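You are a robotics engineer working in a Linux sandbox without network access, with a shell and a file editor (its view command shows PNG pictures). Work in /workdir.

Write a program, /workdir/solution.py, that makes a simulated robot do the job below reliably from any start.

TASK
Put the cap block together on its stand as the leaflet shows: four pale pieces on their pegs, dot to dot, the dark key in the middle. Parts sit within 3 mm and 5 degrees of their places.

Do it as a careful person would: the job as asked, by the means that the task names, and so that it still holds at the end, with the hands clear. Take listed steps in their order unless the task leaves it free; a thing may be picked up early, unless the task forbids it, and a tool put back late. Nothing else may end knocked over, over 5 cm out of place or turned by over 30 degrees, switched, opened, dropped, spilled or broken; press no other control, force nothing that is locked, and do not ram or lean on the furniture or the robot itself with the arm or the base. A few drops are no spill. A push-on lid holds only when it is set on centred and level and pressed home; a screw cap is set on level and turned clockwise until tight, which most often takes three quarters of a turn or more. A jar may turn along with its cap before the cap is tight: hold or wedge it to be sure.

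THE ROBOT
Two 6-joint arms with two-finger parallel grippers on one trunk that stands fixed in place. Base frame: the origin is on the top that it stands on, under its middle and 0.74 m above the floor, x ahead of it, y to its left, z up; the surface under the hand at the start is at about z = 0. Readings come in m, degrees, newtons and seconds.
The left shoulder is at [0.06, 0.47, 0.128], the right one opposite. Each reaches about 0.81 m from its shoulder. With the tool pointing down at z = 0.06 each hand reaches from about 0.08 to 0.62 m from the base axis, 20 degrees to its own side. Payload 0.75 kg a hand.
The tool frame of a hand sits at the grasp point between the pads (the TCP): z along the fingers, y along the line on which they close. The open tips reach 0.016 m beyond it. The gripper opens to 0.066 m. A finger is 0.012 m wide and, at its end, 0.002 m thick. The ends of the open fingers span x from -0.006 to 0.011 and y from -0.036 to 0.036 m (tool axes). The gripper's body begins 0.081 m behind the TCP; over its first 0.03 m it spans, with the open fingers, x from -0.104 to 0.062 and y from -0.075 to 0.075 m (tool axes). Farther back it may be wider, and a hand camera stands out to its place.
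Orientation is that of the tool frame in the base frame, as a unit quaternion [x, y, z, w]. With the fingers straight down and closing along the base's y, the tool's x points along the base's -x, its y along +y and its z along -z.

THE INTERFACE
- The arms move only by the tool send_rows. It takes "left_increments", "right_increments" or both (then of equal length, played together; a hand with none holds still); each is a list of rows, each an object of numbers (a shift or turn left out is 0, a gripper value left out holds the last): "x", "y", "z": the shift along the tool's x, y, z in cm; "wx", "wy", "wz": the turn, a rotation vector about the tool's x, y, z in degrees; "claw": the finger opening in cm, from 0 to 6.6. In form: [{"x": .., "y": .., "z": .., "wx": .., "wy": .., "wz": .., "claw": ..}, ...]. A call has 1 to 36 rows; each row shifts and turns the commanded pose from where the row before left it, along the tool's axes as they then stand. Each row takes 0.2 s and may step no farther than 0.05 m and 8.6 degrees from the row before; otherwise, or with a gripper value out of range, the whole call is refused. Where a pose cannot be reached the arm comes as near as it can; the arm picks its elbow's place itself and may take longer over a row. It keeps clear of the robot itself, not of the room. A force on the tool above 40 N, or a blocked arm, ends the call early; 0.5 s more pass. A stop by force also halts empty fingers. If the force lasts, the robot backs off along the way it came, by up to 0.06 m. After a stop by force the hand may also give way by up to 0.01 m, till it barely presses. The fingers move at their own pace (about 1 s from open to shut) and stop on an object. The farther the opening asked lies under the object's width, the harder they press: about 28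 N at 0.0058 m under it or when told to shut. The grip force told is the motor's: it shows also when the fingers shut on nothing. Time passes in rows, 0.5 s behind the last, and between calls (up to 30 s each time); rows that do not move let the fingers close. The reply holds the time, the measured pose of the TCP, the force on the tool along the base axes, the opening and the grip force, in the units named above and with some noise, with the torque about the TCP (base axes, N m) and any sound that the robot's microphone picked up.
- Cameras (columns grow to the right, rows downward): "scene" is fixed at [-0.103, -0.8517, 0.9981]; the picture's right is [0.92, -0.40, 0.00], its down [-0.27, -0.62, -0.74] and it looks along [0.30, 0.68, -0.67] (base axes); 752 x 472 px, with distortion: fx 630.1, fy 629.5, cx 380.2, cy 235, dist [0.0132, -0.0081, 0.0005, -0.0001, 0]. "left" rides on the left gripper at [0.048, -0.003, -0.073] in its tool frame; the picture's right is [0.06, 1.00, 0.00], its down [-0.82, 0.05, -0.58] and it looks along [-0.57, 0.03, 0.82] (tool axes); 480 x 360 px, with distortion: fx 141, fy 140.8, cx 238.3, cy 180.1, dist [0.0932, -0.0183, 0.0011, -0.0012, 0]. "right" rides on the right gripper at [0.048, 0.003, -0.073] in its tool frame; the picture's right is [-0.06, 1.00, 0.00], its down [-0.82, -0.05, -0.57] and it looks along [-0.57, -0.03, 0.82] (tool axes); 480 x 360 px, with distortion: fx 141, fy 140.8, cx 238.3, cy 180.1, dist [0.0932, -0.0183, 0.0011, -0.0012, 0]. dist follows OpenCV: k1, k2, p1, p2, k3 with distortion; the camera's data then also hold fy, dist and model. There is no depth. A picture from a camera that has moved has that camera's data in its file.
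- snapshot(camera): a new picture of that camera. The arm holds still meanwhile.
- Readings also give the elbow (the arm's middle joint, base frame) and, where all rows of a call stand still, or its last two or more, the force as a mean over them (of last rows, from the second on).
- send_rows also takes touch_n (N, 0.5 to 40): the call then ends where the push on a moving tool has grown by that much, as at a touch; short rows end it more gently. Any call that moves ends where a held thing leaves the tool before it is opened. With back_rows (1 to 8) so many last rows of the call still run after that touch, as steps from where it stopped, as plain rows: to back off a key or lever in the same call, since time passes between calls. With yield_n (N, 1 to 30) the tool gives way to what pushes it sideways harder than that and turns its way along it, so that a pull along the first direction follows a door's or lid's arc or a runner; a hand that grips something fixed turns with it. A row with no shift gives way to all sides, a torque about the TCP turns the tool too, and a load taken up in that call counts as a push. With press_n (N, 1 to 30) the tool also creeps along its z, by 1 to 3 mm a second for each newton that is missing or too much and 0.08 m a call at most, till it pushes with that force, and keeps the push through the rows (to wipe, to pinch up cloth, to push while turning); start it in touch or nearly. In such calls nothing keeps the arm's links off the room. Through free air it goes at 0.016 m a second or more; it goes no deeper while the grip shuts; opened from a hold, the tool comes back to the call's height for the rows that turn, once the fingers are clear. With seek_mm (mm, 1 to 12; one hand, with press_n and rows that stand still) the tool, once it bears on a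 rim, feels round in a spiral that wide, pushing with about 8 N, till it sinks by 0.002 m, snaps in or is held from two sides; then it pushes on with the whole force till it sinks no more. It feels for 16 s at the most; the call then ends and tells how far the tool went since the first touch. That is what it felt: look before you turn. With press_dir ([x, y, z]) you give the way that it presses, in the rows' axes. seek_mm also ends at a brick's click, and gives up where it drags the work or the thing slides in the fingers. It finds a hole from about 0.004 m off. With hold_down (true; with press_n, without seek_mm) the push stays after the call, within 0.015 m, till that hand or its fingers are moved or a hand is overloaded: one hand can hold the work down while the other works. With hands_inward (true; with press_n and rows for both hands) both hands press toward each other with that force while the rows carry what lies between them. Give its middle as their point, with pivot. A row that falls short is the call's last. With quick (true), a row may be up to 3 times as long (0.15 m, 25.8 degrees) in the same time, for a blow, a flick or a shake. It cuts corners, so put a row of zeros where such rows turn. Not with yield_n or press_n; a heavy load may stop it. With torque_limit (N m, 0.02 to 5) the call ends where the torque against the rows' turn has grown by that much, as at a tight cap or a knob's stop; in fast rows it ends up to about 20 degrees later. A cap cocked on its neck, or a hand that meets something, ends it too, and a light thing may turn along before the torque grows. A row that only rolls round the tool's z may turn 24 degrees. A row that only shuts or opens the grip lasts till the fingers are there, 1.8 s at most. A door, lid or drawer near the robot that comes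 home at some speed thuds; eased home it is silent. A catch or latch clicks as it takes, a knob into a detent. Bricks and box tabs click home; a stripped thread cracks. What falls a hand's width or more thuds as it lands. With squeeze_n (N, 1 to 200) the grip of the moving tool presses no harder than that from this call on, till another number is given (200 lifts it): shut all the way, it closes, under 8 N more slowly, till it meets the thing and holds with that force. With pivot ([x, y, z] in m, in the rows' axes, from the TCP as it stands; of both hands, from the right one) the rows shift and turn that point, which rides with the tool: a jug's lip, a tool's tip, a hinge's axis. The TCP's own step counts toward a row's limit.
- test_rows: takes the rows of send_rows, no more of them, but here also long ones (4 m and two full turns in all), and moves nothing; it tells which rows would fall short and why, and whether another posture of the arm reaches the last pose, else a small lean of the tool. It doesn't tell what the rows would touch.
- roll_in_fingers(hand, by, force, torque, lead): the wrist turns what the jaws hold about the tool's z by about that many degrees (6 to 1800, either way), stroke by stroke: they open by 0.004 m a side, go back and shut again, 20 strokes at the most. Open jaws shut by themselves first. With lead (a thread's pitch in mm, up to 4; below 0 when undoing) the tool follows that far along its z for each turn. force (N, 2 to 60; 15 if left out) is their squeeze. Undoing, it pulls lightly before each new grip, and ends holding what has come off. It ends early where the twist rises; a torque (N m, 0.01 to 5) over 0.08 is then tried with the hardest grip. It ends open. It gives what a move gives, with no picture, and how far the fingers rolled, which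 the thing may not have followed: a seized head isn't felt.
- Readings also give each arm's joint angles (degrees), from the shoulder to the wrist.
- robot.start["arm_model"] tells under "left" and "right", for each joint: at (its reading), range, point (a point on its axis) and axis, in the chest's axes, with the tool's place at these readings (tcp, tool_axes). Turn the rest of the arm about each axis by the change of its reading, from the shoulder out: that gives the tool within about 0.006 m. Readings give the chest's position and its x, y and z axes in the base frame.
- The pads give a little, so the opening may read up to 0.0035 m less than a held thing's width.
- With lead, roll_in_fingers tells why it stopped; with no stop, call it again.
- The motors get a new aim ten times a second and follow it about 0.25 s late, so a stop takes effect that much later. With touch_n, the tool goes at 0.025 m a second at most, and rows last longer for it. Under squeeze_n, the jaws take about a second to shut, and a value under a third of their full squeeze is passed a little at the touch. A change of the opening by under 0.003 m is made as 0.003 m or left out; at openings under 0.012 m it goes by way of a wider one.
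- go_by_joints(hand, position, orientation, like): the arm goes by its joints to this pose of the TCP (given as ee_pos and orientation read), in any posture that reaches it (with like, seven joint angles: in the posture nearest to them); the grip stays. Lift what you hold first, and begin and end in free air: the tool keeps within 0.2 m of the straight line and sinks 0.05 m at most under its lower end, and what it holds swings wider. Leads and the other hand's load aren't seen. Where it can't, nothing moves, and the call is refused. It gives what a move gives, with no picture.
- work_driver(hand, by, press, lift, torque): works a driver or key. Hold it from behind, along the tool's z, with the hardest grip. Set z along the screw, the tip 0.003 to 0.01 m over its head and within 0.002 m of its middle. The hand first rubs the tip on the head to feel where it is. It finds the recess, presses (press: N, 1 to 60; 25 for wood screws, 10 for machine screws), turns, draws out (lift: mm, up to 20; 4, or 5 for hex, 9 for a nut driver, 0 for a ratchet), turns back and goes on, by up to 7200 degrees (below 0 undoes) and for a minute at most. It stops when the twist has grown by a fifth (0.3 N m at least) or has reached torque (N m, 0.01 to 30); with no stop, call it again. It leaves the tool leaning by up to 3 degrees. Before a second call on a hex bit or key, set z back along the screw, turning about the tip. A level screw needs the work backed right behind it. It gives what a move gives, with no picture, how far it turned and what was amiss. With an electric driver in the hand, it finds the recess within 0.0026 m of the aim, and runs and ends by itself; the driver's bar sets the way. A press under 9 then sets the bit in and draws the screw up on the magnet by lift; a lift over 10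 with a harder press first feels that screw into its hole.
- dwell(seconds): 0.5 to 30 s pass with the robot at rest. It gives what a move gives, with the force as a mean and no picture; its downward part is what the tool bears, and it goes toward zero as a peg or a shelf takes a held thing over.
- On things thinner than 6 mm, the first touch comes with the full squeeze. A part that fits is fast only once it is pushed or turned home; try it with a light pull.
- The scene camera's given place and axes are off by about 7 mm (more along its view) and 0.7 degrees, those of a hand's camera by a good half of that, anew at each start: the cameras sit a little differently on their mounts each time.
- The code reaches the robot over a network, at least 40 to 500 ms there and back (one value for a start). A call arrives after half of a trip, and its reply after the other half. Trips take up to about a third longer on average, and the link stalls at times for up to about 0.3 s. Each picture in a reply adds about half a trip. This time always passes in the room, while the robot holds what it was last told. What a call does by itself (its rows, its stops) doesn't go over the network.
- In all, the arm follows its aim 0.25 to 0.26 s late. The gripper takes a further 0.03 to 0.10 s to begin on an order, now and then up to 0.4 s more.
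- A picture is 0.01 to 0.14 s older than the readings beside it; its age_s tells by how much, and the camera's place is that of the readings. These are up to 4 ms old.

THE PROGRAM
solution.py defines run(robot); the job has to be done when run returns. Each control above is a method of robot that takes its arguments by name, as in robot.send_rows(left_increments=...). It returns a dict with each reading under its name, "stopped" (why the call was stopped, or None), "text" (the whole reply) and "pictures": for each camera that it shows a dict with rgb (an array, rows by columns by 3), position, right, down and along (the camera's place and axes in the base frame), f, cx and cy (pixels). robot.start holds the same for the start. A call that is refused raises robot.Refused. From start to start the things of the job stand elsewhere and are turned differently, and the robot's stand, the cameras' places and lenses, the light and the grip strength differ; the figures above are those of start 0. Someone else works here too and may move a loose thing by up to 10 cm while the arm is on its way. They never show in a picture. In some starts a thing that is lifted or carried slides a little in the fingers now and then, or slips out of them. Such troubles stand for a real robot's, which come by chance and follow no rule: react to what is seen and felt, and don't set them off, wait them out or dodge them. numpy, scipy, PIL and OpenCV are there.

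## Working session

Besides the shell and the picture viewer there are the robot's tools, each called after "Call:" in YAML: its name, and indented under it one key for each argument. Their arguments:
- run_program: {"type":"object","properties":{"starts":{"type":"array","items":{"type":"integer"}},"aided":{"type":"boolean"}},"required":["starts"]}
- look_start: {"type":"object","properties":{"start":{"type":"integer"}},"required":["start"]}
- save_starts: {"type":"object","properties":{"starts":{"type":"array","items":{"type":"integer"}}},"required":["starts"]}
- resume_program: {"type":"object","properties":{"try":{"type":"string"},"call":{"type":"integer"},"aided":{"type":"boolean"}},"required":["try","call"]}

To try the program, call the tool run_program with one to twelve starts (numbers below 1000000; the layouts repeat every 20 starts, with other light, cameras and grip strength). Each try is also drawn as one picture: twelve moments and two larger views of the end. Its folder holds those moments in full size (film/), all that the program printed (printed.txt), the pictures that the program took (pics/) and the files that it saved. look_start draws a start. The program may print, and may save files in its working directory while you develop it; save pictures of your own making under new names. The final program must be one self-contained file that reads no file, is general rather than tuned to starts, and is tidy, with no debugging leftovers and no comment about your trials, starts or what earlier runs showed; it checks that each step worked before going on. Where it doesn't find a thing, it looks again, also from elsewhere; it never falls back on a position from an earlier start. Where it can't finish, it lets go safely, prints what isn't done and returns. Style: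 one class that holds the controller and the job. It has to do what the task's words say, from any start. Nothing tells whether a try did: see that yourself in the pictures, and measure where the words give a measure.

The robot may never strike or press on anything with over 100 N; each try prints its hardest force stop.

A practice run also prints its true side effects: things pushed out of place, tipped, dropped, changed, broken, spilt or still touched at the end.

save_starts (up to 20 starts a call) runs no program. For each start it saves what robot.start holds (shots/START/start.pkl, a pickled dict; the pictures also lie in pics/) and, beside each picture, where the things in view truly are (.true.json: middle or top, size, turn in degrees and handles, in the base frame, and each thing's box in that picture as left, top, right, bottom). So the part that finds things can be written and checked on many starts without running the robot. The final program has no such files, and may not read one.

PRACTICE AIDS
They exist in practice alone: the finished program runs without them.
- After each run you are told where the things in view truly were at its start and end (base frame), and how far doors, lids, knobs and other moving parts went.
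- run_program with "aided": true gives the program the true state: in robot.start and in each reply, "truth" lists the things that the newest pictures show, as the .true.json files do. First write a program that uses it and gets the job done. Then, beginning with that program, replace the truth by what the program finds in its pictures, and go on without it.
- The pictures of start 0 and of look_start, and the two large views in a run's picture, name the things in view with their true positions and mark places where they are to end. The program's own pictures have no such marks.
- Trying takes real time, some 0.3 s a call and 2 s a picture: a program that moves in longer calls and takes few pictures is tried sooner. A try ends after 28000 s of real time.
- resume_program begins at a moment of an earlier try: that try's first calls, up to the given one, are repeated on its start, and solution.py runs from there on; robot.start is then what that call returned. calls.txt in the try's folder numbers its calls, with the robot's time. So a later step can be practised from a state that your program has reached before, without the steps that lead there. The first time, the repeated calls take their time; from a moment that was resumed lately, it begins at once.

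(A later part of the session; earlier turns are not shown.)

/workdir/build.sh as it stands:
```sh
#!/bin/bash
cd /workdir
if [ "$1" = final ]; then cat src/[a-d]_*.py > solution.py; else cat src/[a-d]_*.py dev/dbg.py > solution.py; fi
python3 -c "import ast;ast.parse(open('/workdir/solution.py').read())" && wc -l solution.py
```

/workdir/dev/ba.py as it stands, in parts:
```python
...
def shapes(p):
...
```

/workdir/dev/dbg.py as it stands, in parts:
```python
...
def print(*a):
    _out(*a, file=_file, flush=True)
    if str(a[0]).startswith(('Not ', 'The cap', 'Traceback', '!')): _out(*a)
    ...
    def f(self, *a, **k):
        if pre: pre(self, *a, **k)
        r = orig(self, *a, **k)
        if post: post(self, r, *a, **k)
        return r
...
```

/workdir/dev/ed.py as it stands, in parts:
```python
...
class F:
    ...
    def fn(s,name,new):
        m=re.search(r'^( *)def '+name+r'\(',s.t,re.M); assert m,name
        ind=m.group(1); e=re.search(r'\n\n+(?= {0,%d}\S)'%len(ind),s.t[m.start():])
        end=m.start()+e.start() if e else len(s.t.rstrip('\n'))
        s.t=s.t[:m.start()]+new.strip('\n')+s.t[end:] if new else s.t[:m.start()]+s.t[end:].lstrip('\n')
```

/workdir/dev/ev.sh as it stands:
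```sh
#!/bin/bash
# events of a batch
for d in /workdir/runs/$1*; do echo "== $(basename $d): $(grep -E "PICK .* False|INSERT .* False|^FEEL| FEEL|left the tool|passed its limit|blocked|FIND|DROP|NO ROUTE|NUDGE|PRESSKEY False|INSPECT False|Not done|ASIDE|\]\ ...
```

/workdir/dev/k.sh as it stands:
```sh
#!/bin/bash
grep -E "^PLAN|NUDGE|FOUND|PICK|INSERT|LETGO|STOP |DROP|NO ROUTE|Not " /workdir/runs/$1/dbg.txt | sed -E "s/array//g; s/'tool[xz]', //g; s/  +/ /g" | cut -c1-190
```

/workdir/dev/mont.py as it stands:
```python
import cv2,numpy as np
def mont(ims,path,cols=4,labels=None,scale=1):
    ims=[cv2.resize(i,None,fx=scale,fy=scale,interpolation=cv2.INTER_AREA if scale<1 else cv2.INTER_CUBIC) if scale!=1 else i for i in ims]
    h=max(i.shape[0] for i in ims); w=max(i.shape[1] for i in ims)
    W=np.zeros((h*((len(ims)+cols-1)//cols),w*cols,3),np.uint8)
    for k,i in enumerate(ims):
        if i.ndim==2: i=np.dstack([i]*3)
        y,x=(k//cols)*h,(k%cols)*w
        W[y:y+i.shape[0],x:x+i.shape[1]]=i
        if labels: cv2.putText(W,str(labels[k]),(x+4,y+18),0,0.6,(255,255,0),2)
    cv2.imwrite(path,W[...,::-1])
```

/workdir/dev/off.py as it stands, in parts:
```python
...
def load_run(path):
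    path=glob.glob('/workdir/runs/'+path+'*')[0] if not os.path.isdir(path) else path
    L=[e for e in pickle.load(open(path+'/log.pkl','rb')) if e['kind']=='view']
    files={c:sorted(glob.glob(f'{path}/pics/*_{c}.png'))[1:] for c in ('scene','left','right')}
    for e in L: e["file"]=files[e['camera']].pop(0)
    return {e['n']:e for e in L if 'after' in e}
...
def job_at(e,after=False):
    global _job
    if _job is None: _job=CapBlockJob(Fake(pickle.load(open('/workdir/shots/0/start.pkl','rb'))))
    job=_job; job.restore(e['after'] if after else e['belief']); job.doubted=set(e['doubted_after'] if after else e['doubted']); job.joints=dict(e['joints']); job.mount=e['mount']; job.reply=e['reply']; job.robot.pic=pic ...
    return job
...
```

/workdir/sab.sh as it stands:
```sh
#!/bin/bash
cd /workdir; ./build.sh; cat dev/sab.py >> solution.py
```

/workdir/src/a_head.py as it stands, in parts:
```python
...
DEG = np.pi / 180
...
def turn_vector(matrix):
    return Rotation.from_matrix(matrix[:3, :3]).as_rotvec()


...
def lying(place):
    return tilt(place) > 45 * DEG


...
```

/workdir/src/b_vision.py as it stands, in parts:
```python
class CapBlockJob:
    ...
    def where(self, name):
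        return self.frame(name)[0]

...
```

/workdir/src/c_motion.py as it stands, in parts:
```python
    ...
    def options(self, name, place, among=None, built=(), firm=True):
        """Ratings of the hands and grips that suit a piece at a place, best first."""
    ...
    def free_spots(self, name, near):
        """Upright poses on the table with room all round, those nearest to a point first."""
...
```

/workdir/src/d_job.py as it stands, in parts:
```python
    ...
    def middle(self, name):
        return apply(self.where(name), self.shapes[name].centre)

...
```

```bash
cd /workdir; dev/ev.sh 031; grep -h "slipped\|sits badly" runs/031*/dbg.txt | sort | uniq -c; dev/k.sh 031_start2338 | head -40; grep -E "feel|FEEL" -B4 -A3 runs/030_start1404/dbg.txt | sed -E 's/  +/ /g' | cut -c1-200 | tail -32
```

```text
== 031_start2212:  FIND stand; via-green;
== 031_start2233:  FIND black; via-nape;
== 031_start2254:  feel-brow; via-green; LEFT THE TOOL; PICK green False; FIND green; via-green; via-black; LEFT THE TOOL; FIND black; via-black; LEFT THE TOOL; FIND key; NUDGE key; FIND key; NUDGE key; FIND key; NUDGE key; FIND key;
== 031_start2275:  FIND green; feel-brow; PICK nape False; feel-nape; feel-green; via-black;
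== 031_start2296:  FIND stand; FIND green; FIND black; LEFT THE TOOL; FIND nape; feel-green; via-black;
== 031_start2317:  FIND stand; feel-green; via-black; via-key; PICK key False; via-key;
== 031_start2338:  FIND green; feel-brow; NUDGE black; FIND black; NUDGE black; FIND black; NUDGE black; FIND black; NUDGE black; FIND black; NUDGE black; FIND black; NUDGE black; FIND black; NUDGE black; FIND black; via-black; via-key; LEFT THE TOOL; FIND key; NUDGE key; FIND key; PICK key False;
== 031_start2359:  FIND brow; feel-nape; via-green; feel-black;
== 031_start2381:  FIND stand; FIND green; FIND black; via-green; via-black; via-key;
== 031_start2402:  FIND stand; FIND nape; FIND black; via-green;
== 031_start2426:  aside-black; NUDGE black; FIND black; feel-green;
== 031_start2444:  via-green; PICK green False; feel-black;
      1 The black side has slipped out of the fingers.
      1 The green side has slipped out of the fingers.
      1 The green side sits badly in the fingers and is put back.
      2 The key has slipped out of the fingers.
      1 The nape has slipped out of the fingers.
      1 The nape sits badly in the fingers and is put back.
PLAN brow [104.6 153.39 43.46] ('left', ([ 0., 0., -1.]), ([-1., 0., 0.]), 'at', ([-55., 0., 47.]), False)
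PICK brow True
 STOP stopped in row 3 (left hand): it sank and bears again, or is held from two sides; the commanded pose is now th
INSERT brow True
LETGO brow blk [ 0.34 -0.28 0.21] [ 0.22 -0.11 -0.11] misfit 0.78
PLAN nape [ 281.45 -322.29 42.89] ('right', ([ 0., 0., -1.]), ([-1., 0., 0.]), 'at', ([53., 0., 47.]), False)
PICK nape True
INSERT nape True
LETGO nape blk [ 0.15 -0.05 0.38] [-0.06 -0.02 -0.11] misfit 0.44
PLAN green side [ 276.75 -222.46 43.01] ('right', ([ 0., 0., -1.]), ([ 1., -0., 0.]), 'at', ([ 0. , 51.32, 50. ]), False)
PICK green side True
INSERT green side True
LETGO green side blk [-0.08 -0.07 0.27] [-0.21 -0. 0.1 ] misfit 0.48
PLAN black side [330.72 289.5 43.06] None
NUDGE black side [330.72 289.5 43.06] [ 0. -0. 1.]
PLANPUSH black side ('left', 0.066, ([ 0., -0., -1.]), ([330.04, 291.68, 64.08]), ([370.04, 291.68, 64.08]))
PLAN black side [367.62 285.73 43.06] None
NUDGE black side [367.62 285.73 43.06] [-0. -0. 1.]
PLANPUSH black side ('left', 0.066, ([ 0., -0., -1.]), ([367.02, 287.94, 64.08]), ([407.02, 287.94, 64.08]))
PLAN black side [402.9 278.17 43.05] None
NUDGE black side [402.9 278.17 43.05] [ 0. -0. 1.]
PLANPUSH black side ('left', 0.066, ([ 0., -0., -1.]), ([402.42, 280.41, 64.07]), ([422.42, 315.05, 64.07]))
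PLAN black side [419.16 308.06 43.04] None
NUDGE black side [419.16 308.06 43.04] [ 0. -0. 1.]
PLANPUSH black side ('left', 0.066, ([ 0., -0., -1.]), ([418.75, 310.31, 64.06]), ([398.75, 344.95, 64.06]))
PLAN black side [400.24 338.25 43.04] None
NUDGE black side [400.24 338.25 43.04] [-0. -0. 1.]
PLANPUSH black side ('left', 0.066, ([-0., -0., -1.]), ([399.89, 340.51, 64.06]), ([371.6 , 368.8 , 64.06]))
PLAN black side [371.98 360.88 43.07] None
NUDGE black side [371.98 360.88 43.07] [-0. -0. 1.]
PLANPUSH black side ('left', 0.066, ([-0., -0., -1.]), ([371.7 , 363.15, 64.09]), ([343.41, 391.44, 64.09]))
PLAN black side [343.48 386.15 43.05] None
NUDGE black side [343.48 386.15 43.05] [-0. -0. 1.]
PLANPUSH black side ('left', 0.066, ([-0., -0., -1.]), ([343.28, 388.43, 64.07]), ([308.64, 408.43, 64.07]))
PLAN black side [318.22 402.36 43.06] ('left', ([ 0.26, 0. , -0.96]), ([-0.96, 0. , -0.26]), 'at', ([-15. , -51.1, 50. ]), (([ 0.14, -0.12, 0. ]), ([ 0., 0., -45.])))
PICK black side True
LETGO black side blk [-128.38 -76.21 -49.74] [ -0.02 0.02 -45.25] misfit 207.86
PLAN black side [ 100.5 -160.2 43.01] ('right', ([ 0., 0., -1.]), ([ 1., -0., 0.]), 'at', ([ 0. , -51.32, 50. ]), False)
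PICK black side True
INSERT black side True
 refit key False 1 34
 #117 see right {'st': '11/27', 'br': '63/63', 'na': '179/187', 'gr': '10/10', 'ke': '0/34'} ['br', 'na'] grip [53.92 0.34 45.75] [0.21 0.02 0.04] w0.0482 nape blk [ 1.52 1.22 15.4 ] [ 0.74 -0.48 0.43
 STOP stopped in row 3 (right hand): it sank and bears again, or is held from two sides; the commanded pose is now t
 TEXT the right tool went since the first touch: [-0.0016, -0.0032, -0.015]
 #119 FEEL t 304.9 nape blk [ 0.31 -0.86 2.24] [ 2.69 -2.09 -0.45]
 #120 t306 drive r T at [334.21 18.96 98.35] miss [ 0.98 -1.08 3.76] [ 0.33 0.19 -0.11] F[-4. -7. -1.] nape blk [ 0.83 -0.83 2.75] [ 0.33 0.19 -0.11]
 #121 t308 drive r T at [334.03 19.31 95.92] miss [ 0.81 -0.74 5.33] [ 0.1 -0.03 -0.27] F[-1. -2. 4.] nape blk [ 0.83 -0.67 0.33] [ 0.1 -0.03 -0.27]
 refit key False 1 23
--
 #205 t490 drive l T at [279.63 -31.22 115.82] miss [ 0.8 -0.32 10.11] [-0.85 -0.31 -0.16] F[ 3. -6. 4.] black side blk [ 1.06 -1.56 16.15] [-0.85 -0.31 -0.16]
 #206 see left {'bl': '123/126'} ['bl'] grip [ -0.66 -50.32 49.79] [-1.29 -0.27 0.43] w0.05 black side blk [ 1.44 -2.23 16.28] [-0.66 -0.19 -0.1 ]
 STOP stopped in row 3 (left hand): it sank and bears again, or is held from two sides; the commanded pose is now th
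 TEXT the left tool went since the first touch: [-0.0012, 0.001, -0.0153]
 #208 FEEL t 501.0 black side blk [-1.98 -0.33 2.93] [-0.48 2.28 0.4 ]
 #209 t502 drive l T at [278.61 -30.52 102.43] miss [-0.2 -0.12 3.76] [-0.11 0.44 0.09] F[ 2. -9. 1.] black side blk [-0.58 -0.21 2.76] [-0.11 0.44 0.09]
 #210 t504 drive l T at [278.7 -30.42 102.63] miss [-0.11 -0.02 7.96] [-0.33 0.09 0.07] F[ 0. -0. 6.] black side blk [-0.19 -0.31 2.97] [-0.33 0.1 0.07]
 #211 t505 drive l T at [278.9 -30.31 102.62] miss [ 0.09 0.08 12.96] [-0.55 -0.02 -0.06] F[-1. 1. 14.] black side blk [ 0.1 -0.39 2.97] [-0.55 -0.02 -0.06]
--
 #221 t516 drive l T at [279.15 -31.4 115.69] miss [ 0.43 -1.16 9.53] [-0.82 -0.23 -0.01] F[ 1. -6. 4.] black side blk [ 0.62 -2.38 15.57] [-0.82 -0.23 -0.01]
 #222 see left {'gr': '0/5', 'bl': '137/139'} ['bl'] grip [ -0.78 -49.66 50.31] [-3.36 -2.03 1.03] w0.0497 black side blk [ 1.12 -2.86 16.1 ] [-0.54 -0.23 -0.02]
 STOP stopped in row 3 (left hand): it sank and bears again, or is held from two sides; the commanded pose is now th
 TEXT the left tool went since the first touch: [-0.0002, 0.002, -0.0156]
 #224 FEEL t 534.4 black side blk [-3.42 0.87 0.27] [ 0.7 4.04 -0.35]
 refit black side left 118 123
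 #225 see left {'st': '0/14', 'br': '3/3', 'na': '1/1', 'bl': '96/125'} ['bl'] grip [ 0.71 -49.52 50.58] [-3.55 2.13 1.4 ] w0.0493 black side blk [0.43 0.63 0.75] [ 1.01 -0.18 -0.56]
INSERT black side True
```

```bash
cd /workdir/dev; cat t25.py; sed -n 1,40p off.py; grep -n "PLAN black side \[330" -B3 ../runs/031_start2338/dbg.txt | cut -c1-160
```

```text
from off import *
R=load_run(sys.argv[1]); n=max(R) if len(sys.argv)<4 else int(sys.argv[3]); job=job_at(R[n],True); name=sys.argv[2]
self=job
shape, place, obstacles = self.shapes[name], self.where(name), self.obstacles(name)
skin=apply(place,shape.skin); print(job.middle(name), job.middle('stand'), turn_vector(place)/DEG, job.clearance(skin,obstacles), 'weak', len(job.options(name,place,firm=False)))
for length, ahead in product((0.04, 0.1), ring(1, 1, count=24)):
    steps, goal = np.linspace(0, length, int(length / 0.015) + 2), shift(*length * ahead) @ place
    rooms = [self.clearance(skin + ahead * step, obstacles) for step in steps]
    remote = remoteness(apply(goal, shape.centre))
    bad = (min(rooms) < min(rooms[0] - 0.004, 0.002), rooms[-1] < 0.005, remote > max(1, remoteness(self.middle(name))))
    if any(bad): continue
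    P=list(self.pushes(name, ahead))
    stroke = self.plan_stroke(name, place, ((opening, [shift(*ahead * step) @ tool for step in steps], cost) for opening, tool, cost in P))
    print(length, ahead, np.round(rooms,3), bool(stroke), round(max(job.headroom(apply(t,np.r_[finger_points(o),job.body]),obstacles) for o,t,c in P),3), P[0][1][:3,3])
import sys,time,pickle,json,os
src=''.join(open('/workdir/src/'+f).read() for f in sorted(os.listdir('/workdir/src')) if f.endswith('.py') and f[0] in 'abcd')
exec(compile(src,'sol','exec'))
from mont import mont
np.set_printoptions(precision=4,suppress=True,linewidth=200)
def truth_poses(things,shapes):
    out={};k=0
    for t in things:
        nm=t['name'].split()[0]
        if nm=='cap': continue
        if nm=='side': nm=['green side','black side'][k]; k+=1
        if nm=='block': nm='key'
        c=shapes[nm].centre*[1,1,0]
        out[nm]=pose(turn(z=(t['yaw']+90)*DEG),t['centre'][:2]+[0])@shift(*-c)
    return out
def err(job,nm,W):
    P=job.where(nm); c=job.shapes[nm].centre
    y=turn_vector(invert(W)@P)[2]/DEG
    if nm=='key': y=(y+90)%180-90
    return np.r_[(apply(P,c)-apply(W,c))*1000,y].round(1)
def overlay(job,view,scale=1):
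    im=cv2.resize(view.rgb.astype(np.uint8),None,fx=scale,fy=scale,interpolation=cv2.INTER_CUBIC)
    I=invert(job.where(view.camera+' camera'))
    for nm in job.known():
        for V in [job.shapes[nm].corners]+[m.corners for m,_,_ in job.visible_dots(view,nm)]:
            l=outline(view,apply(I@job.where(nm),V))
            if l: cv2.polylines(im,[np.int32(((l.pixels+0.5)*scale-0.5)*16)],True,(255,0,255) if nm not in job.doubted else (0,255,255),1,cv2.LINE_AA,4)
    cs,_=cv2.findContours(np.uint8(view.covered>0),cv2.RETR_LIST,cv2.CHAIN_APPROX_SIMPLE)
    cv2.polylines(im,[c*scale for c in cs],True,(0,120,0),1)
    return im
class Fake:
    def __init__(s,start): s.start=start; s.pic=None
    def snapshot(s,camera): return {'pictures':{camera:s.pic}}
def see(job,cam,pic,r=None):
    job.robot.pic=pic
    if r is not None: job.reply=r
    out=job.observe(cam)
    return out,job.take_view(cam)
import glob
def load_run(path):
```

```bash
cd /workdir/dev; export OMP_NUM_THREADS=1; sed -n 40,70p off.py; grep -n "^PLAN black" -B4 ../runs/031_start2338/dbg.txt | cut -c1-130 | head -6
cat > t26.py <<'E'
from off import *
R=load_run(sys.argv[1]); n=int(sys.argv[3]); job=job_at(R[n],True); name=sys.argv[2]
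self=job
takes, puts = self.options(name, self.where(name)), self.options(name, None)
G=self.shapes[name].grips
d=lambda o:(o[0][0],o[1],round(np.arctan2(G[o[1]].tool[0,2],-G[o[1]].tool[2,2])/DEG),(G[o[1]].tool[:3,3]*1000).round().tolist())
print(job.middle(name),turn_vector(job.where(name))/DEG,len(takes),len(puts))
print('takes',[d(o) for o in takes][:40]); print('puts',[d(o) for o in puts][:10])
k=l=0;t=time.time()
for spot in self.free_spots(name, self.where("stand")[:3, 3]):
    k+=1
    leaves = self.options(name, spot, list(takes))
    retakes = leaves and self.options(name, spot, list(puts))
    l+=bool(leaves)
    if retakes: print(spot[:3,3],turn_vector(spot)/DEG,[list(takes).index(o) for o in leaves][:4],[list(puts).index(o) for o in retakes][:4])
print(k,l,time.time()-t)
E
```

```text
def load_run(path):
    path=glob.glob('/workdir/runs/'+path+'*')[0] if not os.path.isdir(path) else path
    L=[e for e in pickle.load(open(path+'/log.pkl','rb')) if e['kind']=='view']
    files={c:sorted(glob.glob(f'{path}/pics/*_{c}.png'))[1:] for c in ('scene','left','right')}
    for e in L: e["file"]=files[e['camera']].pop(0)
    return {e['n']:e for e in L if 'after' in e}
def picture(e):
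    p=json.load(open(e['file'][:-3]+'json')); p['rgb']=cv2.imread(e['file'])[...,::-1].copy(); return p
_job=None
def job_at(e,after=False):
    global _job
    if _job is None: _job=CapBlockJob(Fake(pickle.load(open('/workdir/shots/0/start.pkl','rb'))))
    job=_job; job.restore(e['after'] if after else e['belief']); job.doubted=set(e['doubted_after'] if after else e['doubted']); job.joints=dict(e['joints']); job.mount=e['mount']; job.reply=e['reply']; job.robot.pic=picture(e); job.leaflet=e.get('leaflet')
    return job
def marks(job,view,scale=1,mask=None):
    base=view.rgb if mask is None else view.rgb*0.6+view.masks[mask][...,None]*[0,0,100]
    im=cv2.resize(np.clip(base,0,255).astype(np.uint8),None,fx=scale,fy=scale,interpolation=cv2.INTER_CUBIC)
    C=job.where(view.camera+' camera'); I=invert(C)
    for nm in job.known():
        sh=job.shapes[nm]; l=outline(view,apply(I@job.where(nm),job.traced(nm) if hasattr(job,'traced') else sh.corners))
        if not l: continue
        use=l.inside&job.in_sight(view,nm,apply(C,l.points),l.pixels,True)
        t,f=find_edges(view,view.masks[sh.paint],l.pixels,l.outward,3,nm!='stand')
        for p,u,a,b in zip(l.pixels,use,t,f):
            cv2.circle(im,tuple(np.int32(((p+.5)*scale-.5)*16)),16,(90,90,200) if not u else (255,0,0) if not b else (0,255,0) if abs(a)<1 else (255,255,0),-1,cv2.LINE_AA,4)
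    return im
221-  #130 t285 drive r   at [226.06  -0.4  183.67] miss [-0.13  0.54  3.84] [ 0.71 -0.21  0.24] F[-0.  0. -4.]  
222-  refit brow stand 22 26
223- #131 see right {'st': '44/68', 'br': '22/26', 'na': '72/73', 'gr': '88/88', 'bl': '83/84'} ['bl', 'br', 'gr', 'na', 'st']  
224-LETGO green side blk [-0.08 -0.07  0.27] [-0.21 -0.    0.1 ] misfit 0.48
225:PLAN black side  [330.72 289.5   43.06] None
--
```

```bash
cd /workdir/dev; export OMP_NUM_THREADS=1; python3 t26.py 031_start2338 "black side" 131 | cut -c1-900
```

```text
[0.3307 0.2895 0.0431] [-0.0008 -0.0031 11.0795] 248 9
takes [('l', 18, 0, [0.0, -51.0, 50.0]), ('l', 19, 0, [0.0, -51.0, 50.0]), ('l', 20, -8, [0.0, -51.0, 50.0]), ('l', 16, 8, [0.0, -51.0, 50.0]), ('l', 17, 8, [0.0, -51.0, 50.0]), ('l', 21, -8, [0.0, -51.0, 50.0]), ('l', 22, -15, [0.0, -51.0, 50.0]), ('l', 14, 15, [0.0, -51.0, 50.0]), ('l', 132, 0, [15.0, -51.0, 50.0]), ('l', 246, 0, [-15.0, -51.0, 50.0]), ('l', 15, 15, [0.0, -51.0, 50.0]), ('l', 23, -15, [0.0, -51.0, 50.0]), ('l', 24, -23, [0.0, -51.0, 50.0]), ('l', 247, 0, [-15.0, -51.0, 50.0]), ('l', 133, 0, [15.0, -51.0, 50.0]), ('l', 12, 23, [0.0, -51.0, 50.0]), ('l', 13, 23, [0.0, -51.0, 50.0]), ('l', 134, -8, [15.0, -51.0, 50.0]), ('l', 248, -8, [-15.0, -51.0, 50.0]), ('l', 130, 8, [15.0, -51.0, 50.0]), ('l', 244, 8, [-15.0, -51.0, 50.0]), ('l', 56, 0, [0.0, -50.0, 57.0]), ('l', 25, -23, [0.0, -51.0, 50.0]), ('l', 26, -31, [0.0, -51.0, 50.0]), ('l', 245, 8, [-15.0, -51.0, 50.0]), ('
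puts [('r', 19, 0, [0.0, -51.0, 50.0]), ('r', 57, 0, [0.0, -50.0, 57.0]), ('r', 20, -8, [0.0, -51.0, 50.0]), ('r', 18, 0, [0.0, -51.0, 50.0]), ('r', 56, 0, [0.0, -50.0, 57.0]), ('r', 17, 8, [0.0, -51.0, 50.0]), ('r', 58, -8, [0.0, -50.0, 57.0]), ('r', 55, 8, [0.0, -50.0, 57.0]), ('r', 59, -8, [0.0, -50.0, 57.0])]
[ 0.1835 -0.2369  0.    ] [  0.   0. 135.] [51, 118, 99, 93] [3, 0, 2, 5]
[ 0.1435 -0.2369  0.    ] [  0.   0. 135.] [77, 145, 224, 186] [3, 0, 2, 5]
[ 0.4319 -0.1197  0.    ] [ -0.  -0. -90.] [83, 152, 237, 241] [0, 3, 5, 2]
[ 0.0635 -0.1969  0.    ] [  0.   0. 135.] [42, 60, 107, 128] [3, 0, 5, 4]
[ 0.1365 -0.1231  0.    ] [  0.   0. -45.] [35, 49, 95, 115] [0, 3, 2, 1]
[ 0.4319 -0.1597  0.    ] [ -0.  -0. -90.] [223, 212, 56, 126] [0, 3, 5, 2]
[ 0.3919 -0.1997  0.    ] [ -0.  -0. -90.] [109, 174, 194] [0, 3, 5, 2]
[ 0.2235 -0.2769  0.    ] [  0.   0. 135.] [236, 232] [3, 0, 2, 5]
[ 0.3119 -0.2397  0.    ] [ -0.  -0. -90.] [174] [0, 3, 5, 2]
[ 0.2965 -0.2031  0.    ] [  0.   0. -45.] [208, 235] [0, 3, 5, 2]
[ 0.0481 -0.2003  0.    ] [ 0.  0. 90.] [37, 61, 97, 98] [3, 2, 4, 6]
[ 0.1369 -0.2365  0.    ] [  -0.   -0. -135.] [88, 157, 212, 223] [0, 3, 5, 2]
[ 0.1281 -0.2403  0.    ] [ 0.  0. 90.] [93, 155, 136, 159] [3, 0, 2, 5]
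[ 0.0881 -0.2403  0.    ] [ 0.  0. 90.] [93, 136, 155, 51] [3, 0, 2, 5]
[ 0.1919 -0.2397  0.    ] [ -0.  -0. -90.] [88, 157, 127, 212] [0, 3, 5, 2]
[ 0.0481 -0.2403  0.    ] [ 0.  0. 90.] [93, 51, 159, 118] [3, 2, 5, 4]
[ 0.1519 -0.2397  0.    ] [ -0.  -0. -90.] [88, 157, 112, 127] [0, 5, 2, 1]
[ 0.1281 -0.2803  0.    ] [ 0.  0. 90.] [236] [3, 0, 2, 5]
[ 0.2319 -0.2797  0.    ] [ -0.  -0. -90.] [208, 235] [0, 3, 5, 2]
[ 0.1919 -0.2797  0.    ] [ -0.  -0. -90.] [208, 109, 235] [0, 3, 5, 2]
473 295 298.65284490585327
```

```bash
cd /workdir/src; PYTHONPATH=../dev python3 - <<'E'
from ed import F
with F('c_motion.py') as f:
    f.fn('plan_carry','''
    def stopovers(self, name, takes, puts):
        """Rated ways to leave a piece on a spot from which it can be taken into the block."""
        for spot in self.free_spots(name, self.where("stand")[:3, 3]):
            retakes = self.options(name, spot, list(puts)[:8])
            leaves = retakes and self.options(name, spot, list(takes))
            if leaves:
                onward = max(retakes[option] + puts[option] for option in retakes)
                yield max((takes[option] + leaves[option] + onward, option, spot) for option in leaves)

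    def plan_carry(self, name, aside):
        """The hand, grip and goal for a piece's next move; the goal is a spot on the table if no grip does it all."""
        takes, puts = self.options(name, self.where(name)), self.options(name, None)
        direct = not (aside or lying(self.where(name)))
        choices = [(takes[option] + puts[option], option, None) for option in takes if option in puts and direct]
        for some in (dict(islice(takes.items(), 24)), dict(islice(takes.items(), 24, 72))):
            if some and puts and not choices:
                choices = list(islice(self.stopovers(name, some, puts), 25))
        if not choices:
            return None
        _, (hand, index), spot = max(choices, key=lambda choice: choice[0])
        return SimpleNamespace(hand=hand, index=index, grip=self.shapes[name].grips[index].tool, spot=spot)
''')
E
cd ../dev; export OMP_NUM_THREADS=1; cat > t27.py <<'E'
from off import *
R=load_run(sys.argv[1]); n=int(sys.argv[3]); job=job_at(R[n],True); name=sys.argv[2]
t=time.time(); p=job.plan_carry(name,False); print(time.time()-t, p and (p.hand,p.grip[:3,2],p.grip[:3,3],p.spot is not None and (p.spot[:3,3],turn_vector(p.spot)/DEG)))
E
python3 t27.py 031_start2338 "black side" 131; cd ..; dev/k.sh 031_start2254 | tail -22;  dev/k.sh 027_start200 | tail -14; grep -n "PLAN black" -B2 runs/031_start2426/dbg.txt | cut -c1-200
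```

```text
11.908922672271729 ('left', array([-0.51  ,  0.    , -0.8601]), array([ 0.    , -0.0513,  0.05  ]), (array([ 0.0481, -0.2003,  0.    ]), array([ 0.,  0., 90.])))
PICK black side True
 STOP stopped in row 35 (left hand): the held thing left the tool; the commanded pose is now the measured one
PLAN black side [153. 162.52 42.95] ('left', ([ 0., 0., -1.]), ([ 1., -0., 0.]), 'at', ([ 0. , -51.32, 50. ]), (([0.09, 0.08, 0. ]), ([ 0., 0., 90.])))
PICK black side True
LETGO black side blk [-194.49 111.98 -49.87] [ 0.03 0. 89.87] misfit 361.87
PLAN black side [138.36 78.97 42.96] ('right', ([ 0., 0., -1.]), ([-1., 0., 0.]), 'at', ([ 0. , -51.32, 50. ]), False)
PICK black side True
INSERT black side True
LETGO black side blk [-0.01 0.04 0.13] [0.16 0.1 0.01] misfit 0.38
PLAN key [413.31 198. 43.55] ('left', ([ 0.26, 0. , -0.96]), ([ 0.96, -0. , 0.26]), 'at', ([ 0., 0., 80.]), False)
PICK key True
 STOP stopped in row 33 (left hand): the held thing left the tool; the commanded pose is now the measured one
PLAN key [400.18 166.38 24.18] None
NUDGE key [400.18 166.38 24.18] [-0.03 -1. -0.02]
PLAN key [396.7 167.15 24.38] None
NUDGE key [396.7 167.15 24.38] [ 0.02 -1. -0. ]
PLAN key [396.71 167.38 24.38] None
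NUDGE key [396.71 167.38 24.38] [ 0.01 -1. -0.01]
PLAN key [364.97 190.96 43.66] ('left', ([ 0.26, 0. , -0.96]), ([-0.96, 0. , -0.26]), 'at', ([ 0., 0., 80.]), False)
PICK key True
INSERT key True
LETGO key blk [-0.29 -0.23 -0.88] [ 0.12 0.4 -0.03] misfit 1.22
PLAN black side [380.65 318.74 43.01] ('left', ([ 0., 0., -1.]), ([ 1., -0., 0.]), 'at', ([ 0. , -51.32, 50. ]), (([ 0.14, -0.08, 0. ]), ([ 0., 0., 135.])))
PICK black side True
LETGO black side blk [-164.28 -16.04 -49.76] [ 0.03 0.02 134.83] misfit 342.1
PLAN black side [181.48 -40.56 42.99] ('right', ([ 0., 0., -1.]), ([ 1., -0., 0.]), 'at', ([ 0. , -51.32, 50. ]), False)
PICK black side True
INSERT black side True
LETGO black side blk [0.38 0. 0.22] [-0.11 -0.06 -0.07] misfit 0.5
PLAN key [506.2 245.36 42.99] None
NUDGE key [506.2 245.36 42.99] [-0.15 0. -0.99]
PLANPUSH key ('left', 0.024, ([-0.09, -0.34, -0.94]), ([551.57, 250.82, 84.98]), ([371.57, 250.82, 84.98]))
PLAN key [507.5 244.76 43.66] ('left', ([ 0.26, 0. , -0.96]), ([ 0.96, -0. , 0.26]), 'at', ([ 0., 0., 80.]), False)
PICK key True
INSERT key True
LETGO key blk [ 0.11 0.27 -0.15] [-0.09 0.1 -0. ] misfit 0.53
50-  keyev 8.6 -53
51- #26 see right {'st': '99/107', 'br': '31/32', 'bl': '17/29', 'ke': '20/29'} ['bl', 'br', 'ke', 'st']  
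52:PLAN black side ASIDE [311.12  -0.24  42.95] None
--
240- #135 see right {'st': '37/86', 'br': '18/21', 'na': '69/71', 'gr': '77/86', 'ke': '59/64'} ['br', 'gr', 'ke', 'na']  
241-LETGO green side blk [0.19 0.98 0.48] [ 0.29 -0.04  0.07] misfit 1.21
242:PLAN black side  [356.45  35.45  42.95] ('right', 'toolz', array([-0.13,  0.  , -0.99]), 'toolx', array([-0.99,  0.  ,  0.13]), 'at', array([  0.  , -51.32,  50.  ]), False)
```

```bash
cd /workdir; grep -n "NUDGE key" -A22 runs/031_start2254/dbg.txt | grep -vE "refit|route|keyev" | sed -E 's/  +/ /g' | cut -c1-170 | head -60; echo; grep -nE "found key|refit key|FIND|DOUBT|NUDGE" runs/027_start200/dbg.txt | sed -E 's/  +/ /g' | cut -c1-200 | tail -14
```

```text
393:NUDGE key [400.18 166.38 24.18] [-0.03 -1. -0.02]
395- #255 t597 drive l at [361.73 190.35 94.37] miss [1.12 0.73 0.91] [-0.03 -0.45 0.49] F[ 1. -0. 2.] 
398- #256 see left {'st': '26/43', 'br': '8/8', 'gr': '26/48', 'bl': '12/12', 'ke': '43/52'} ['gr', 'ke', 'st'] 
401- #257 see left {'st': '26/43', 'br': '9/9', 'gr': '29/47', 'bl': '12/12', 'ke': '49/64'} ['gr', 'ke', 'st'] 
402- #258 fingers left 0.0 0.0 25.7
403- #259 t602 drive l at [363.63 186.65 72.92] miss [-1.63 -0.48 0.97] [-0.07 0.09 -0.42] F[-0. -1. 2.] 
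404- #260 t604 drive l T at [365.81 186.85 65.3 ] miss [ 0.49 -0.24 0.35] [-0.13 0.17 -0.1 ] F[-0. -1. 2.] 
405- #263 t616 drive l at [316.62 220.82 83.77] miss [0.71 0.15 0.8 ] [ 0.17 0.17 -0.3 ] F[ 0. 0. -3.] 
406- #264 fingers left 0.066 0.0655 0.2
407-FIND key
409- #265 t623 drive l at [422.3 144.53 244.47] miss [-0.43 -1.66 -2.53] [0.12 0. 0.41] F[-6. 7. -4.] 
410- found key [396.85 166.82 24.94] [-50.88 91.62 -94.04] up [ 0.02 -1. 0.02] None free
411- #266 see left {'st': '29/59', 'br': '11/11', 'gr': '63/64', 'bl': '15/15'} ['bl', 'gr', 'ke'] 
413- #267 t629 drive l at [397.07 167.16 203.98] miss [ 1.1 -0.46 -0.48] [ 0.07 0.11 -0.19] F[ 5. -4. 1.] 
414- #268 see left {'st': '36/71', 'br': '12/12', 'gr': '63/63', 'ke': '65/66'} ['gr', 'ke', 'st'] 
--
419:NUDGE key [396.7 167.15 24.38] [ 0.02 -1. -0. ]
421- #271 t638 drive l at [358.42 192.62 95.03] miss [0.45 0.38 2.09] [-0.1 -0.22 0.06] F[ 0. -0. 2.] 
424- #272 see left {'st': '28/39', 'br': '9/9', 'gr': '27/45', 'bl': '10/10', 'ke': '47/72'} ['gr', 'st'] ('DOUBT', {'key'}) 
425- #273 t643 drive l at [357.8 192.73 92.44] miss [-0.17 0.5 -0.5 ] [ 0.21 0.04 -0.04] F[-1. 1. 1.] 
426-FIND key
428- #274 t649 drive l at [419.55 145.73 244.73] miss [ 0.5 -1.32 -2.27] [ 0.01 0.13 -0.15] F[-6. 6. -4.] 
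429- found key [397.11 166.69 24.7 ] [-50.55 91.13 -94.34] up [ 0.02 -1. 0.03] None free
430- #275 see left {'st': '31/59', 'br': '11/11', 'gr': '62/63', 'bl': '13/13'} ['gr', 'ke', 'st'] 
432- #276 t655 drive l at [396.51 168.61 202.77] miss [ 0.28 1.12 -1.46] [0.19 0.19 0.12] F[ 5. -5. 2.] 
433- #277 see left {'st': '32/70', 'br': '13/13', 'gr': '62/62', 'ke': '65/65'} ['gr', 'ke'] 
435- #278 t659 drive l at [311.62 124.37 140.9 ] miss [-0.63 0.02 -0.08] [-0.24 0.01 -0.17] F[ 2. -5. 1.] 
436- #279 see left {'st': '7/38', 'br': '13/13', 'gr': '55/56', 'bl': '15/15', 'ke': '73/73'} ['bl', 'gr', 'ke'] 
437-PLAN key [396.71 167.38 24.38] None
438:NUDGE key [396.71 167.38 24.38] [ 0.01 -1. -0.01]
440- #280 t664 drive l at [359.37 192.48 94.94] miss [1.28 0.1 2. ] [ 0.18 -0.28 0.4 ] F[ 0. -1. 2.] 
443- #281 see left {'st': '27/39', 'br': '8/8', 'gr': '23/45', 'bl': '11/11', 'ke': '51/74'} ['gr', 'ke', 'st'] 
446- found key [397.25 167.55 23.26] [-48.08 94.05 -91.27] up [-0.04 -1. -0.01] None free
447- #282 see left {'st': '28/39', 'br': '8/8', 'gr': '26/45', 'bl': '11/11', 'ke': '46/71'} ['gr', 'ke', 'st'] 
448- #283 fingers left 0.0 0.0 23.7
449- #284 t672 drive l at [360.83 187.73 72.27] miss [-1.34 -0.35 0.7 ] [-0.16 0. -0.47] F[ 1. -0. 2.] 
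450- #285 t673 drive l T at [361.6 187.17 64.85] miss [-0.76 -1.19 0.27] [-0.3 0.04 -0.19] F[-0. -1. 3.] 
451- #288 t686 drive l at [313.33 221.01 81.8 ] miss [ 0.71 0.08 -0.79] [0.21 0.1 0.23] F[-0. -0. -4.] 
452- #289 fingers left 0.066 0.0659 0.1
453-FIND key
455- #290 t693 drive l at [419.88 147.02 245.95] miss [ 0.3 -0.5 -1.05] [-0.21 0.25 -0.24] F[-6. 5. -5.] 
456- found key [364.87 190.87 43.66] [ 0. 0. 58.05] up [-0. 0. 1.] None 
458- #291 see left {'st': '28/59', 'br': '11/11', 'gr': '60/63', 'bl': '13/13'} ['gr', 'ke'] 
460- #292 t697 drive l at [364.64 192.05 223.79] miss [0.65 0.38 0.61] [-0.13 -0.16 -0.02] F[ 4. -4. 2.] 

241: refit key False 8 78
242: #144 see left {'bl': '132/132', 'ke': '17/78'} ['bl'] ('DOUBT', {'key'}) 
244: #146 see left {'bl': '148/148'} ['bl'] ('DOUBT', {'key'}) 
246: #148 see left {'bl': '164/165'} ['bl'] ('DOUBT', {'key'}) 
248: #150 see left {'bl': '193/193'} ['bl'] ('DOUBT', {'key'}) 
250: #152 see left {'bl': '188/194'} ['bl'] ('DOUBT', {'key'}) grip [ -0.84 -50.25 49.2 ] [-0.06 0.08 -0.11] w0.0508 
252: #154 see left {'bl': '189/194'} ['bl'] ('DOUBT', {'key'}) grip [ -0.84 -50.24 49.19] [-0.1 0.13 -0.09] w0.0508 
257: #156 see left {'bl': '192/194'} ['bl'] ('DOUBT', {'key'}) grip [ -0.85 -50.2 49.23] [-0.17 0.1 -0.08] w0.0508 
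263: found key [505.21 247.42 43.29] [121.16 123.47 -9.56] up [-0.16 0. -0.99] None free
269: refit key False 3 23
329:NUDGE key [506.2 245.36 42.99] [-0.15 0. -0.99]
335: refit key False 18 83
336: found key [507.5 244.76 43.66] [ 0. 0. 100.46] up [-0. 0. 1.] None 
370: refit key left 94 105
```

```bash
cd /workdir; ./sab.sh
```

```text
1620 solution.py
```

Call:
run_program:
  starts: [2338,101,104,106,111,112,113,114,115,119]
  aided: true

```text
start 2338: the program ran to its end; ended at 829 s after 291 calls; force stops 0; side effects: none; picture: runs/032_start2338/film.png
truly, at the start (base frame, m): brow piece middle [0.112, 0.155, 0.044], turned -95.0 degrees; nape piece middle [0.29, -0.322, 0.043], turned -22.0 degrees; side piece middle [0.285, -0.222, 0.043], turned 82.0 degrees; side piece middle [0.337, 0.29, 0.043], turned -79.0 degrees; block key middle [0.402, 0.071, 0.044], turned 39.0 degrees; cap block leaflet middle [0.569, -0.021, 0.133], turned -93.0 degrees
truly, at the end (base frame, m): brow piece middle [0.177, -0.03, 0.094], turned -90.0 degrees; nape piece middle [0.255, 0.006, 0.099], turned -88.0 degrees; side piece middle [0.284, -0.222, 0.043], turned 81.0 degrees; side piece middle [0.337, 0.29, 0.043], turned -79.0 degrees; block key middle [0.402, 0.071, 0.044], turned 39.0 degrees
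! DROP nape [ 313.42 -104.55  157.22] [ 0.45 -0.3   0.84]
! DROP nape [287.05 -33.15 150.48] [-0.47  0.27  0.84]
Not done: the nape is not to be seen.
Not in the block: nape, green side, black side, key.
cpu 231

start 101: the program ran to its end; ended at 682 s after 301 calls; force stops 0; side effects: none; picture: runs/032_start101/film.png
truly, at the start (base frame, m): brow piece middle [0.398, 0.182, 0.044], turned -51.0 degrees; nape piece middle [0.293, -0.318, 0.043], turned -18.0 degrees; side piece middle [0.426, -0.201, 0.043], turned 163.0 degrees; side piece middle [0.286, 0.403, 0.043], turned -150.0 degrees; block key middle [0.539, -0.002, 0.044], turned 10.0 degrees; cap block leaflet middle [0.692, 0.081, 0.133], turned -91.0 degrees
truly, at the end (base frame, m): brow piece middle [0.277, 0.02, 0.094], turned -90.0 degrees; nape piece middle [0.393, 0.02, 0.093], turned -90.0 degrees; side piece middle [0.335, 0.073, 0.093], turned -90.0 degrees; side piece middle [0.335, -0.033, 0.093], turned -90.0 degrees; block key middle [0.336, 0.019, 0.094], turned -90.0 degrees
! DROP nape [ 319.8  -295.76   82.77] [-0.05 -0.13  0.99]
! DROP black side [168.25  -4.85  85.38] [-0.53 -0.09  0.84]
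The cap block is together.
cpu 76

start 104: the program ran to its end; ended at 1347 s after 574 calls; force stops 0; side effects: none; picture: runs/032_start104/film.png
truly, at the start (base frame, m): brow piece middle [0.297, 0.176, 0.044], turned -94.0 degrees; nape piece middle [0.314, -0.259, 0.043], turned -25.0 degrees; side piece middle [0.202, -0.12, 0.043], turned 69.0 degrees; side piece middle [0.393, 0.345, 0.043], turned 56.0 degrees; block key middle [0.453, 0.228, 0.044], turned -88.0 degrees; cap block leaflet middle [0.515, -0.077, 0.133], turned -94.0 degrees
truly, at the end (base frame, m): brow piece middle [0.227, 0.02, 0.094], turned -89.0 degrees; nape piece middle [0.342, 0.02, 0.093], turned -90.0 degrees; side piece middle [0.284, 0.072, 0.093], turned -90.0 degrees; side piece middle [0.285, -0.033, 0.093], turned -90.0 degrees; block key middle [0.286, 0.019, 0.094], turned -90.0 degrees
! DROP green side [260.13 116.53 171.42] [ 0. -0.  1.]
! DROP black side [265.82 -74.88 185.2 ] [ 0.46 -0.37  0.81]
The cap block is together.
cpu 185

start 106: the program ran to its end; ended at 744 s after 344 calls; force stops 0; side effects: none; picture: runs/032_start106/film.png
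truly, at the start (base frame, m): brow piece middle [0.132, 0.116, 0.044], turned -76.0 degrees; nape piece middle [0.14, -0.192, 0.043], turned -40.0 degrees; side piece middle [0.313, -0.252, 0.043], turned 32.0 degrees; side piece middle [0.31, 0.003, 0.043], turned -174.0 degrees; block key middle [0.285, 0.168, 0.044], turned -144.0 degrees; cap block leaflet middle [0.522, 0.058, 0.133], turned -96.0 degrees
truly, at the end (base frame, m): brow piece middle [0.127, -0.03, 0.094], turned -90.0 degrees; nape piece middle [0.243, -0.03, 0.093], turned -90.0 degrees; side piece middle [0.184, 0.022, 0.093], turned -90.0 degrees; side piece middle [0.185, -0.082, 0.093], turned -90.0 degrees; block key middle [0.186, -0.031, 0.094], turned 90.0 degrees
! DROP nape [ 185.16 -138.18  137.5 ] [-0. -0.  1.]
! DROP key [272.87  55.28 170.43] [-0.07 -0.    1.  ]
The cap block is together.
cpu 129

start 111: the program ran to its end; ended at 688 s after 292 calls; force stops 0; side effects: none; picture: runs/032_start111/film.png
truly, at the start (base frame, m): brow piece middle [0.197, 0.163, 0.044], turned -33.0 degrees; nape piece middle [0.198, -0.328, 0.043], turned 5.0 degrees; side piece middle [0.463, -0.006, 0.043], turned -175.0 degrees; side piece middle [0.418, 0.289, 0.043], turned 173.0 degrees; block key middle [0.144, -0.037, 0.044], turned 135.0 degrees; cap block leaflet middle [0.627, 0.071, 0.133], turned -89.0 degrees
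truly, at the end (base frame, m): brow piece middle [0.228, -0.03, 0.094], turned -90.0 degrees; nape piece middle [0.343, -0.03, 0.093], turned -90.0 degrees; side piece middle [0.285, 0.023, 0.093], turned -90.0 degrees; side piece middle [0.284, -0.082, 0.093], turned -90.0 degrees; block key middle [0.289, -0.016, 0.159], turned -81.0 degrees
! DROP black side [147.74 101.52  76.2 ] [0.01 0.01 1.  ]
! DROP key [268.92 -20.95 202.65] [0. 0. 1.]
Not done: there is no way to take hold of the key.
Not in the block: key.
cpu 103

start 112: the program ran to its end; ended at 574 s after 259 calls; force stops 0; side effects: none; picture: runs/032_start112/film.png
truly, at the start (base frame, m): brow piece middle [0.229, 0.214, 0.044], turned -43.0 degrees; nape piece middle [0.328, -0.289, 0.043], turned -54.0 degrees; side piece middle [0.274, -0.17, 0.043], turned -82.0 degrees; side piece middle [0.372, 0.13, 0.043], turned 151.0 degrees; block key middle [0.367, -0.074, 0.044], turned -22.0 degrees; cap block leaflet middle [0.559, -0.111, 0.133], turned -88.0 degrees
truly, at the end (base frame, m): brow piece middle [0.178, 0.02, 0.094], turned -90.0 degrees; nape piece middle [0.293, 0.02, 0.093], turned -90.0 degrees; side piece middle [0.235, 0.073, 0.093], turned -90.0 degrees; side piece middle [0.235, -0.033, 0.093], turned -90.0 degrees; block key middle [0.236, 0.02, 0.094], turned -89.0 degrees
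! DROP green side [140.72 158.53  72.43] [-0.  0.  1.]
The cap block is together.
cpu 82

start 113: the program ran to its end; ended at 710 s after 322 calls; force stops 0; side effects: none; picture: runs/032_start113/film.png
truly, at the start (base frame, m): brow piece middle [0.244, 0.213, 0.044], turned -109.0 degrees; nape piece middle [0.307, -0.224, 0.043], turned -38.0 degrees; side piece middle [0.294, -0.053, 0.043], turned -74.0 degrees; side piece middle [0.485, 0.33, 0.043], turned 105.0 degrees; block key middle [0.385, 0.219, 0.044], turned 7.0 degrees; cap block leaflet middle [0.63, -0.014, 0.133], turned -100.0 degrees
truly, at the end (base frame, m): brow piece middle [0.277, 0.07, 0.094], turned -90.0 degrees; nape piece middle [0.393, 0.07, 0.093], turned -90.0 degrees; side piece middle [0.334, 0.122, 0.093], turned -90.0 degrees; side piece middle [0.334, 0.018, 0.093], turned -90.0 degrees; block key middle [0.336, 0.07, 0.094], turned -90.0 degrees
! DROP brow [249.95 158.92 167.03] [ 0.52 -0.17  0.84]
! DROP nape [149.42  59.49  87.79] [ 0.53 -0.01  0.85]
! DROP key [320.23 209.83 134.11] [0.   0.01 1.  ]
The cap block is together.
cpu 99

start 114: the program ran to its end; ended at 725 s after 234 calls; force stops 0; side effects: none; picture: runs/032_start114/film.png
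truly, at the start (base frame, m): brow piece middle [0.239, 0.152, 0.044], turned -103.0 degrees; nape piece middle [0.191, -0.172, 0.043], turned -43.0 degrees; side piece middle [0.385, -0.096, 0.043], turned 120.0 degrees; side piece middle [0.34, 0.393, 0.043], turned 171.0 degrees; block key middle [0.415, 0.201, 0.044], turned 104.0 degrees
truly, at the end (base frame, m): brow piece middle [0.341, -0.014, 0.087], turned -54.0 degrees; nape piece middle [0.191, -0.172, 0.043], turned -43.0 degrees; side piece middle [0.385, -0.096, 0.043], turned 120.0 degrees; side piece middle [0.34, 0.393, 0.043], turned 171.0 degrees; block key middle [0.415, 0.201, 0.044], turned 104.0 degrees
! DROP brow [277.78  40.35 155.37] [0.54 0.06 0.84]
! DROP brow [279.06  28.31 153.55] [ 0.06 -0.04  1.  ]
Not done: the brow is not to be seen.
Not in the block: brow, nape, green side, black side, key.
cpu 199

start 115: the program ran to its end; ended at 633 s after 283 calls; force stops 0; side effects: none; picture: runs/032_start115/film.png
truly, at the start (base frame, m): brow piece middle [0.274, 0.037, 0.044], turned -51.0 degrees; nape piece middle [0.201, -0.363, 0.043], turned -36.0 degrees; side piece middle [0.264, -0.227, 0.043], turned 106.0 degrees; side piece middle [0.503, 0.314, 0.043], turned -119.0 degrees; block key middle [0.45, 0.094, 0.044], turned -25.0 degrees; cap block leaflet middle [0.671, -0.084, 0.133], turned -95.0 degrees
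truly, at the end (base frame, m): brow piece middle [0.277, -0.08, 0.094], turned -90.0 degrees; nape piece middle [0.392, -0.08, 0.093], turned -90.0 degrees; side piece middle [0.334, -0.028, 0.093], turned -90.0 degrees; side piece middle [0.335, -0.132, 0.093], turned -90.0 degrees; block key middle [0.335, -0.08, 0.094], turned -90.0 degrees
! DROP brow [304.46  48.19 145.51] [-0.12  0.57  0.81]
The cap block is together.
cpu 90

start 119: the program ran to its end; ended at 645 s after 312 calls; force stops 0; side effects: none; picture: runs/032_start119/film.png
truly, at the start (base frame, m): brow piece middle [0.11, 0.222, 0.044], turned -36.0 degrees; nape piece middle [0.284, -0.29, 0.043], turned -47.0 degrees; side piece middle [0.248, -0.167, 0.043], turned -89.0 degrees; side piece middle [0.348, 0.394, 0.043], turned -171.0 degrees; block key middle [0.336, 0.109, 0.044], turned -176.0 degrees; cap block leaflet middle [0.565, 0.01, 0.133], turned -90.0 degrees
truly, at the end (base frame, m): brow piece middle [0.177, 0.02, 0.094], turned -90.0 degrees; nape piece middle [0.293, 0.02, 0.093], turned -90.0 degrees; side piece middle [0.235, 0.072, 0.093], turned -90.0 degrees; side piece middle [0.234, -0.033, 0.093], turned -90.0 degrees; block key middle [0.234, 0.02, 0.094], turned -90.0 degrees
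! DROP brow [104.39 220.19  91.1 ] [0.05 0.54 0.84]
! DROP nape [ 289.38 -243.64  150.51] [-0.02  0.    1.  ]
! DROP green side [ 185.81 -129.6   112.11] [ 0.28 -0.01  0.96]
The cap block is together.
cpu 100
```

```bash
cd /workdir; python3 - <<'E'
import cv2,glob,numpy as np
t=[]
for r in ('032_start2338','032_start114','032_start111'):
    im=cv2.imread(sorted(glob.glob(f'runs/{r}/film/*'))[-1]); h,w=im.shape[:2]
    c=im[int(h*.38):int(h*.75),int(w*.3):int(w*.62)]
    t.append(cv2.resize(c,(420,int(420*c.shape[0]/c.shape[1])),interpolation=cv2.INTER_CUBIC))
cv2.imwrite('v/a.png',np.hstack(t))
E
dev/ev.sh 032 | grep -E "2338|114|111|106"; cat dev/show.py | head -20
```

```text
== 032_start106:  aside-black; NUDGE black; FIND black; DROP nape; FIND nape; NUDGE nape; FIND nape; NUDGE nape; FIND nape; LEFT THE TOOL; PICK green False; DROP key; FIND key; NUDGE key; FIND key; NUDGE key; FIND key;
== 032_start111:  FIND brow; FIND green; aside-key; NO ROUTE; feel-nape; via-green; via-black; PICK black False; FIND black; via-black; DROP black; FIND black; DROP key; FIND key; NUDGE key; FIND key; NUDGE key; FIND key; NUDGE key; Not done: there is no way to take hold of the key.;
== 032_start114:  FIND green; FIND black; PICK brow False; FIND brow; DROP brow; FIND brow; DROP brow; FIND brow; Not done: the brow is not to be seen.;
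== 032_start2338:  FIND green; DROP nape; FIND nape; NUDGE nape; FIND nape; NUDGE nape; FIND nape; NUDGE nape; FIND nape; PICK nape False; DROP nape; FIND nape; Not done: the nape is not to be seen.;
from off import *
R=load_run(sys.argv[1]); ims=[]; ns=list(map(int,sys.argv[2:])); sc=float(os.environ.get('S',1.3))
for n in ns:
    e=R[n]; job=job_at(e,not os.environ.get('RE'))
    if os.environ.get('RE'): print(n,job.observe(e['camera']))
    v=job.take_view(e['camera']); ims.append(marks(job,v,sc,os.environ.get('M')))
mont(ims,'../v/a.png',3 if len(ns)!=4 else 2,labels=ns)
```

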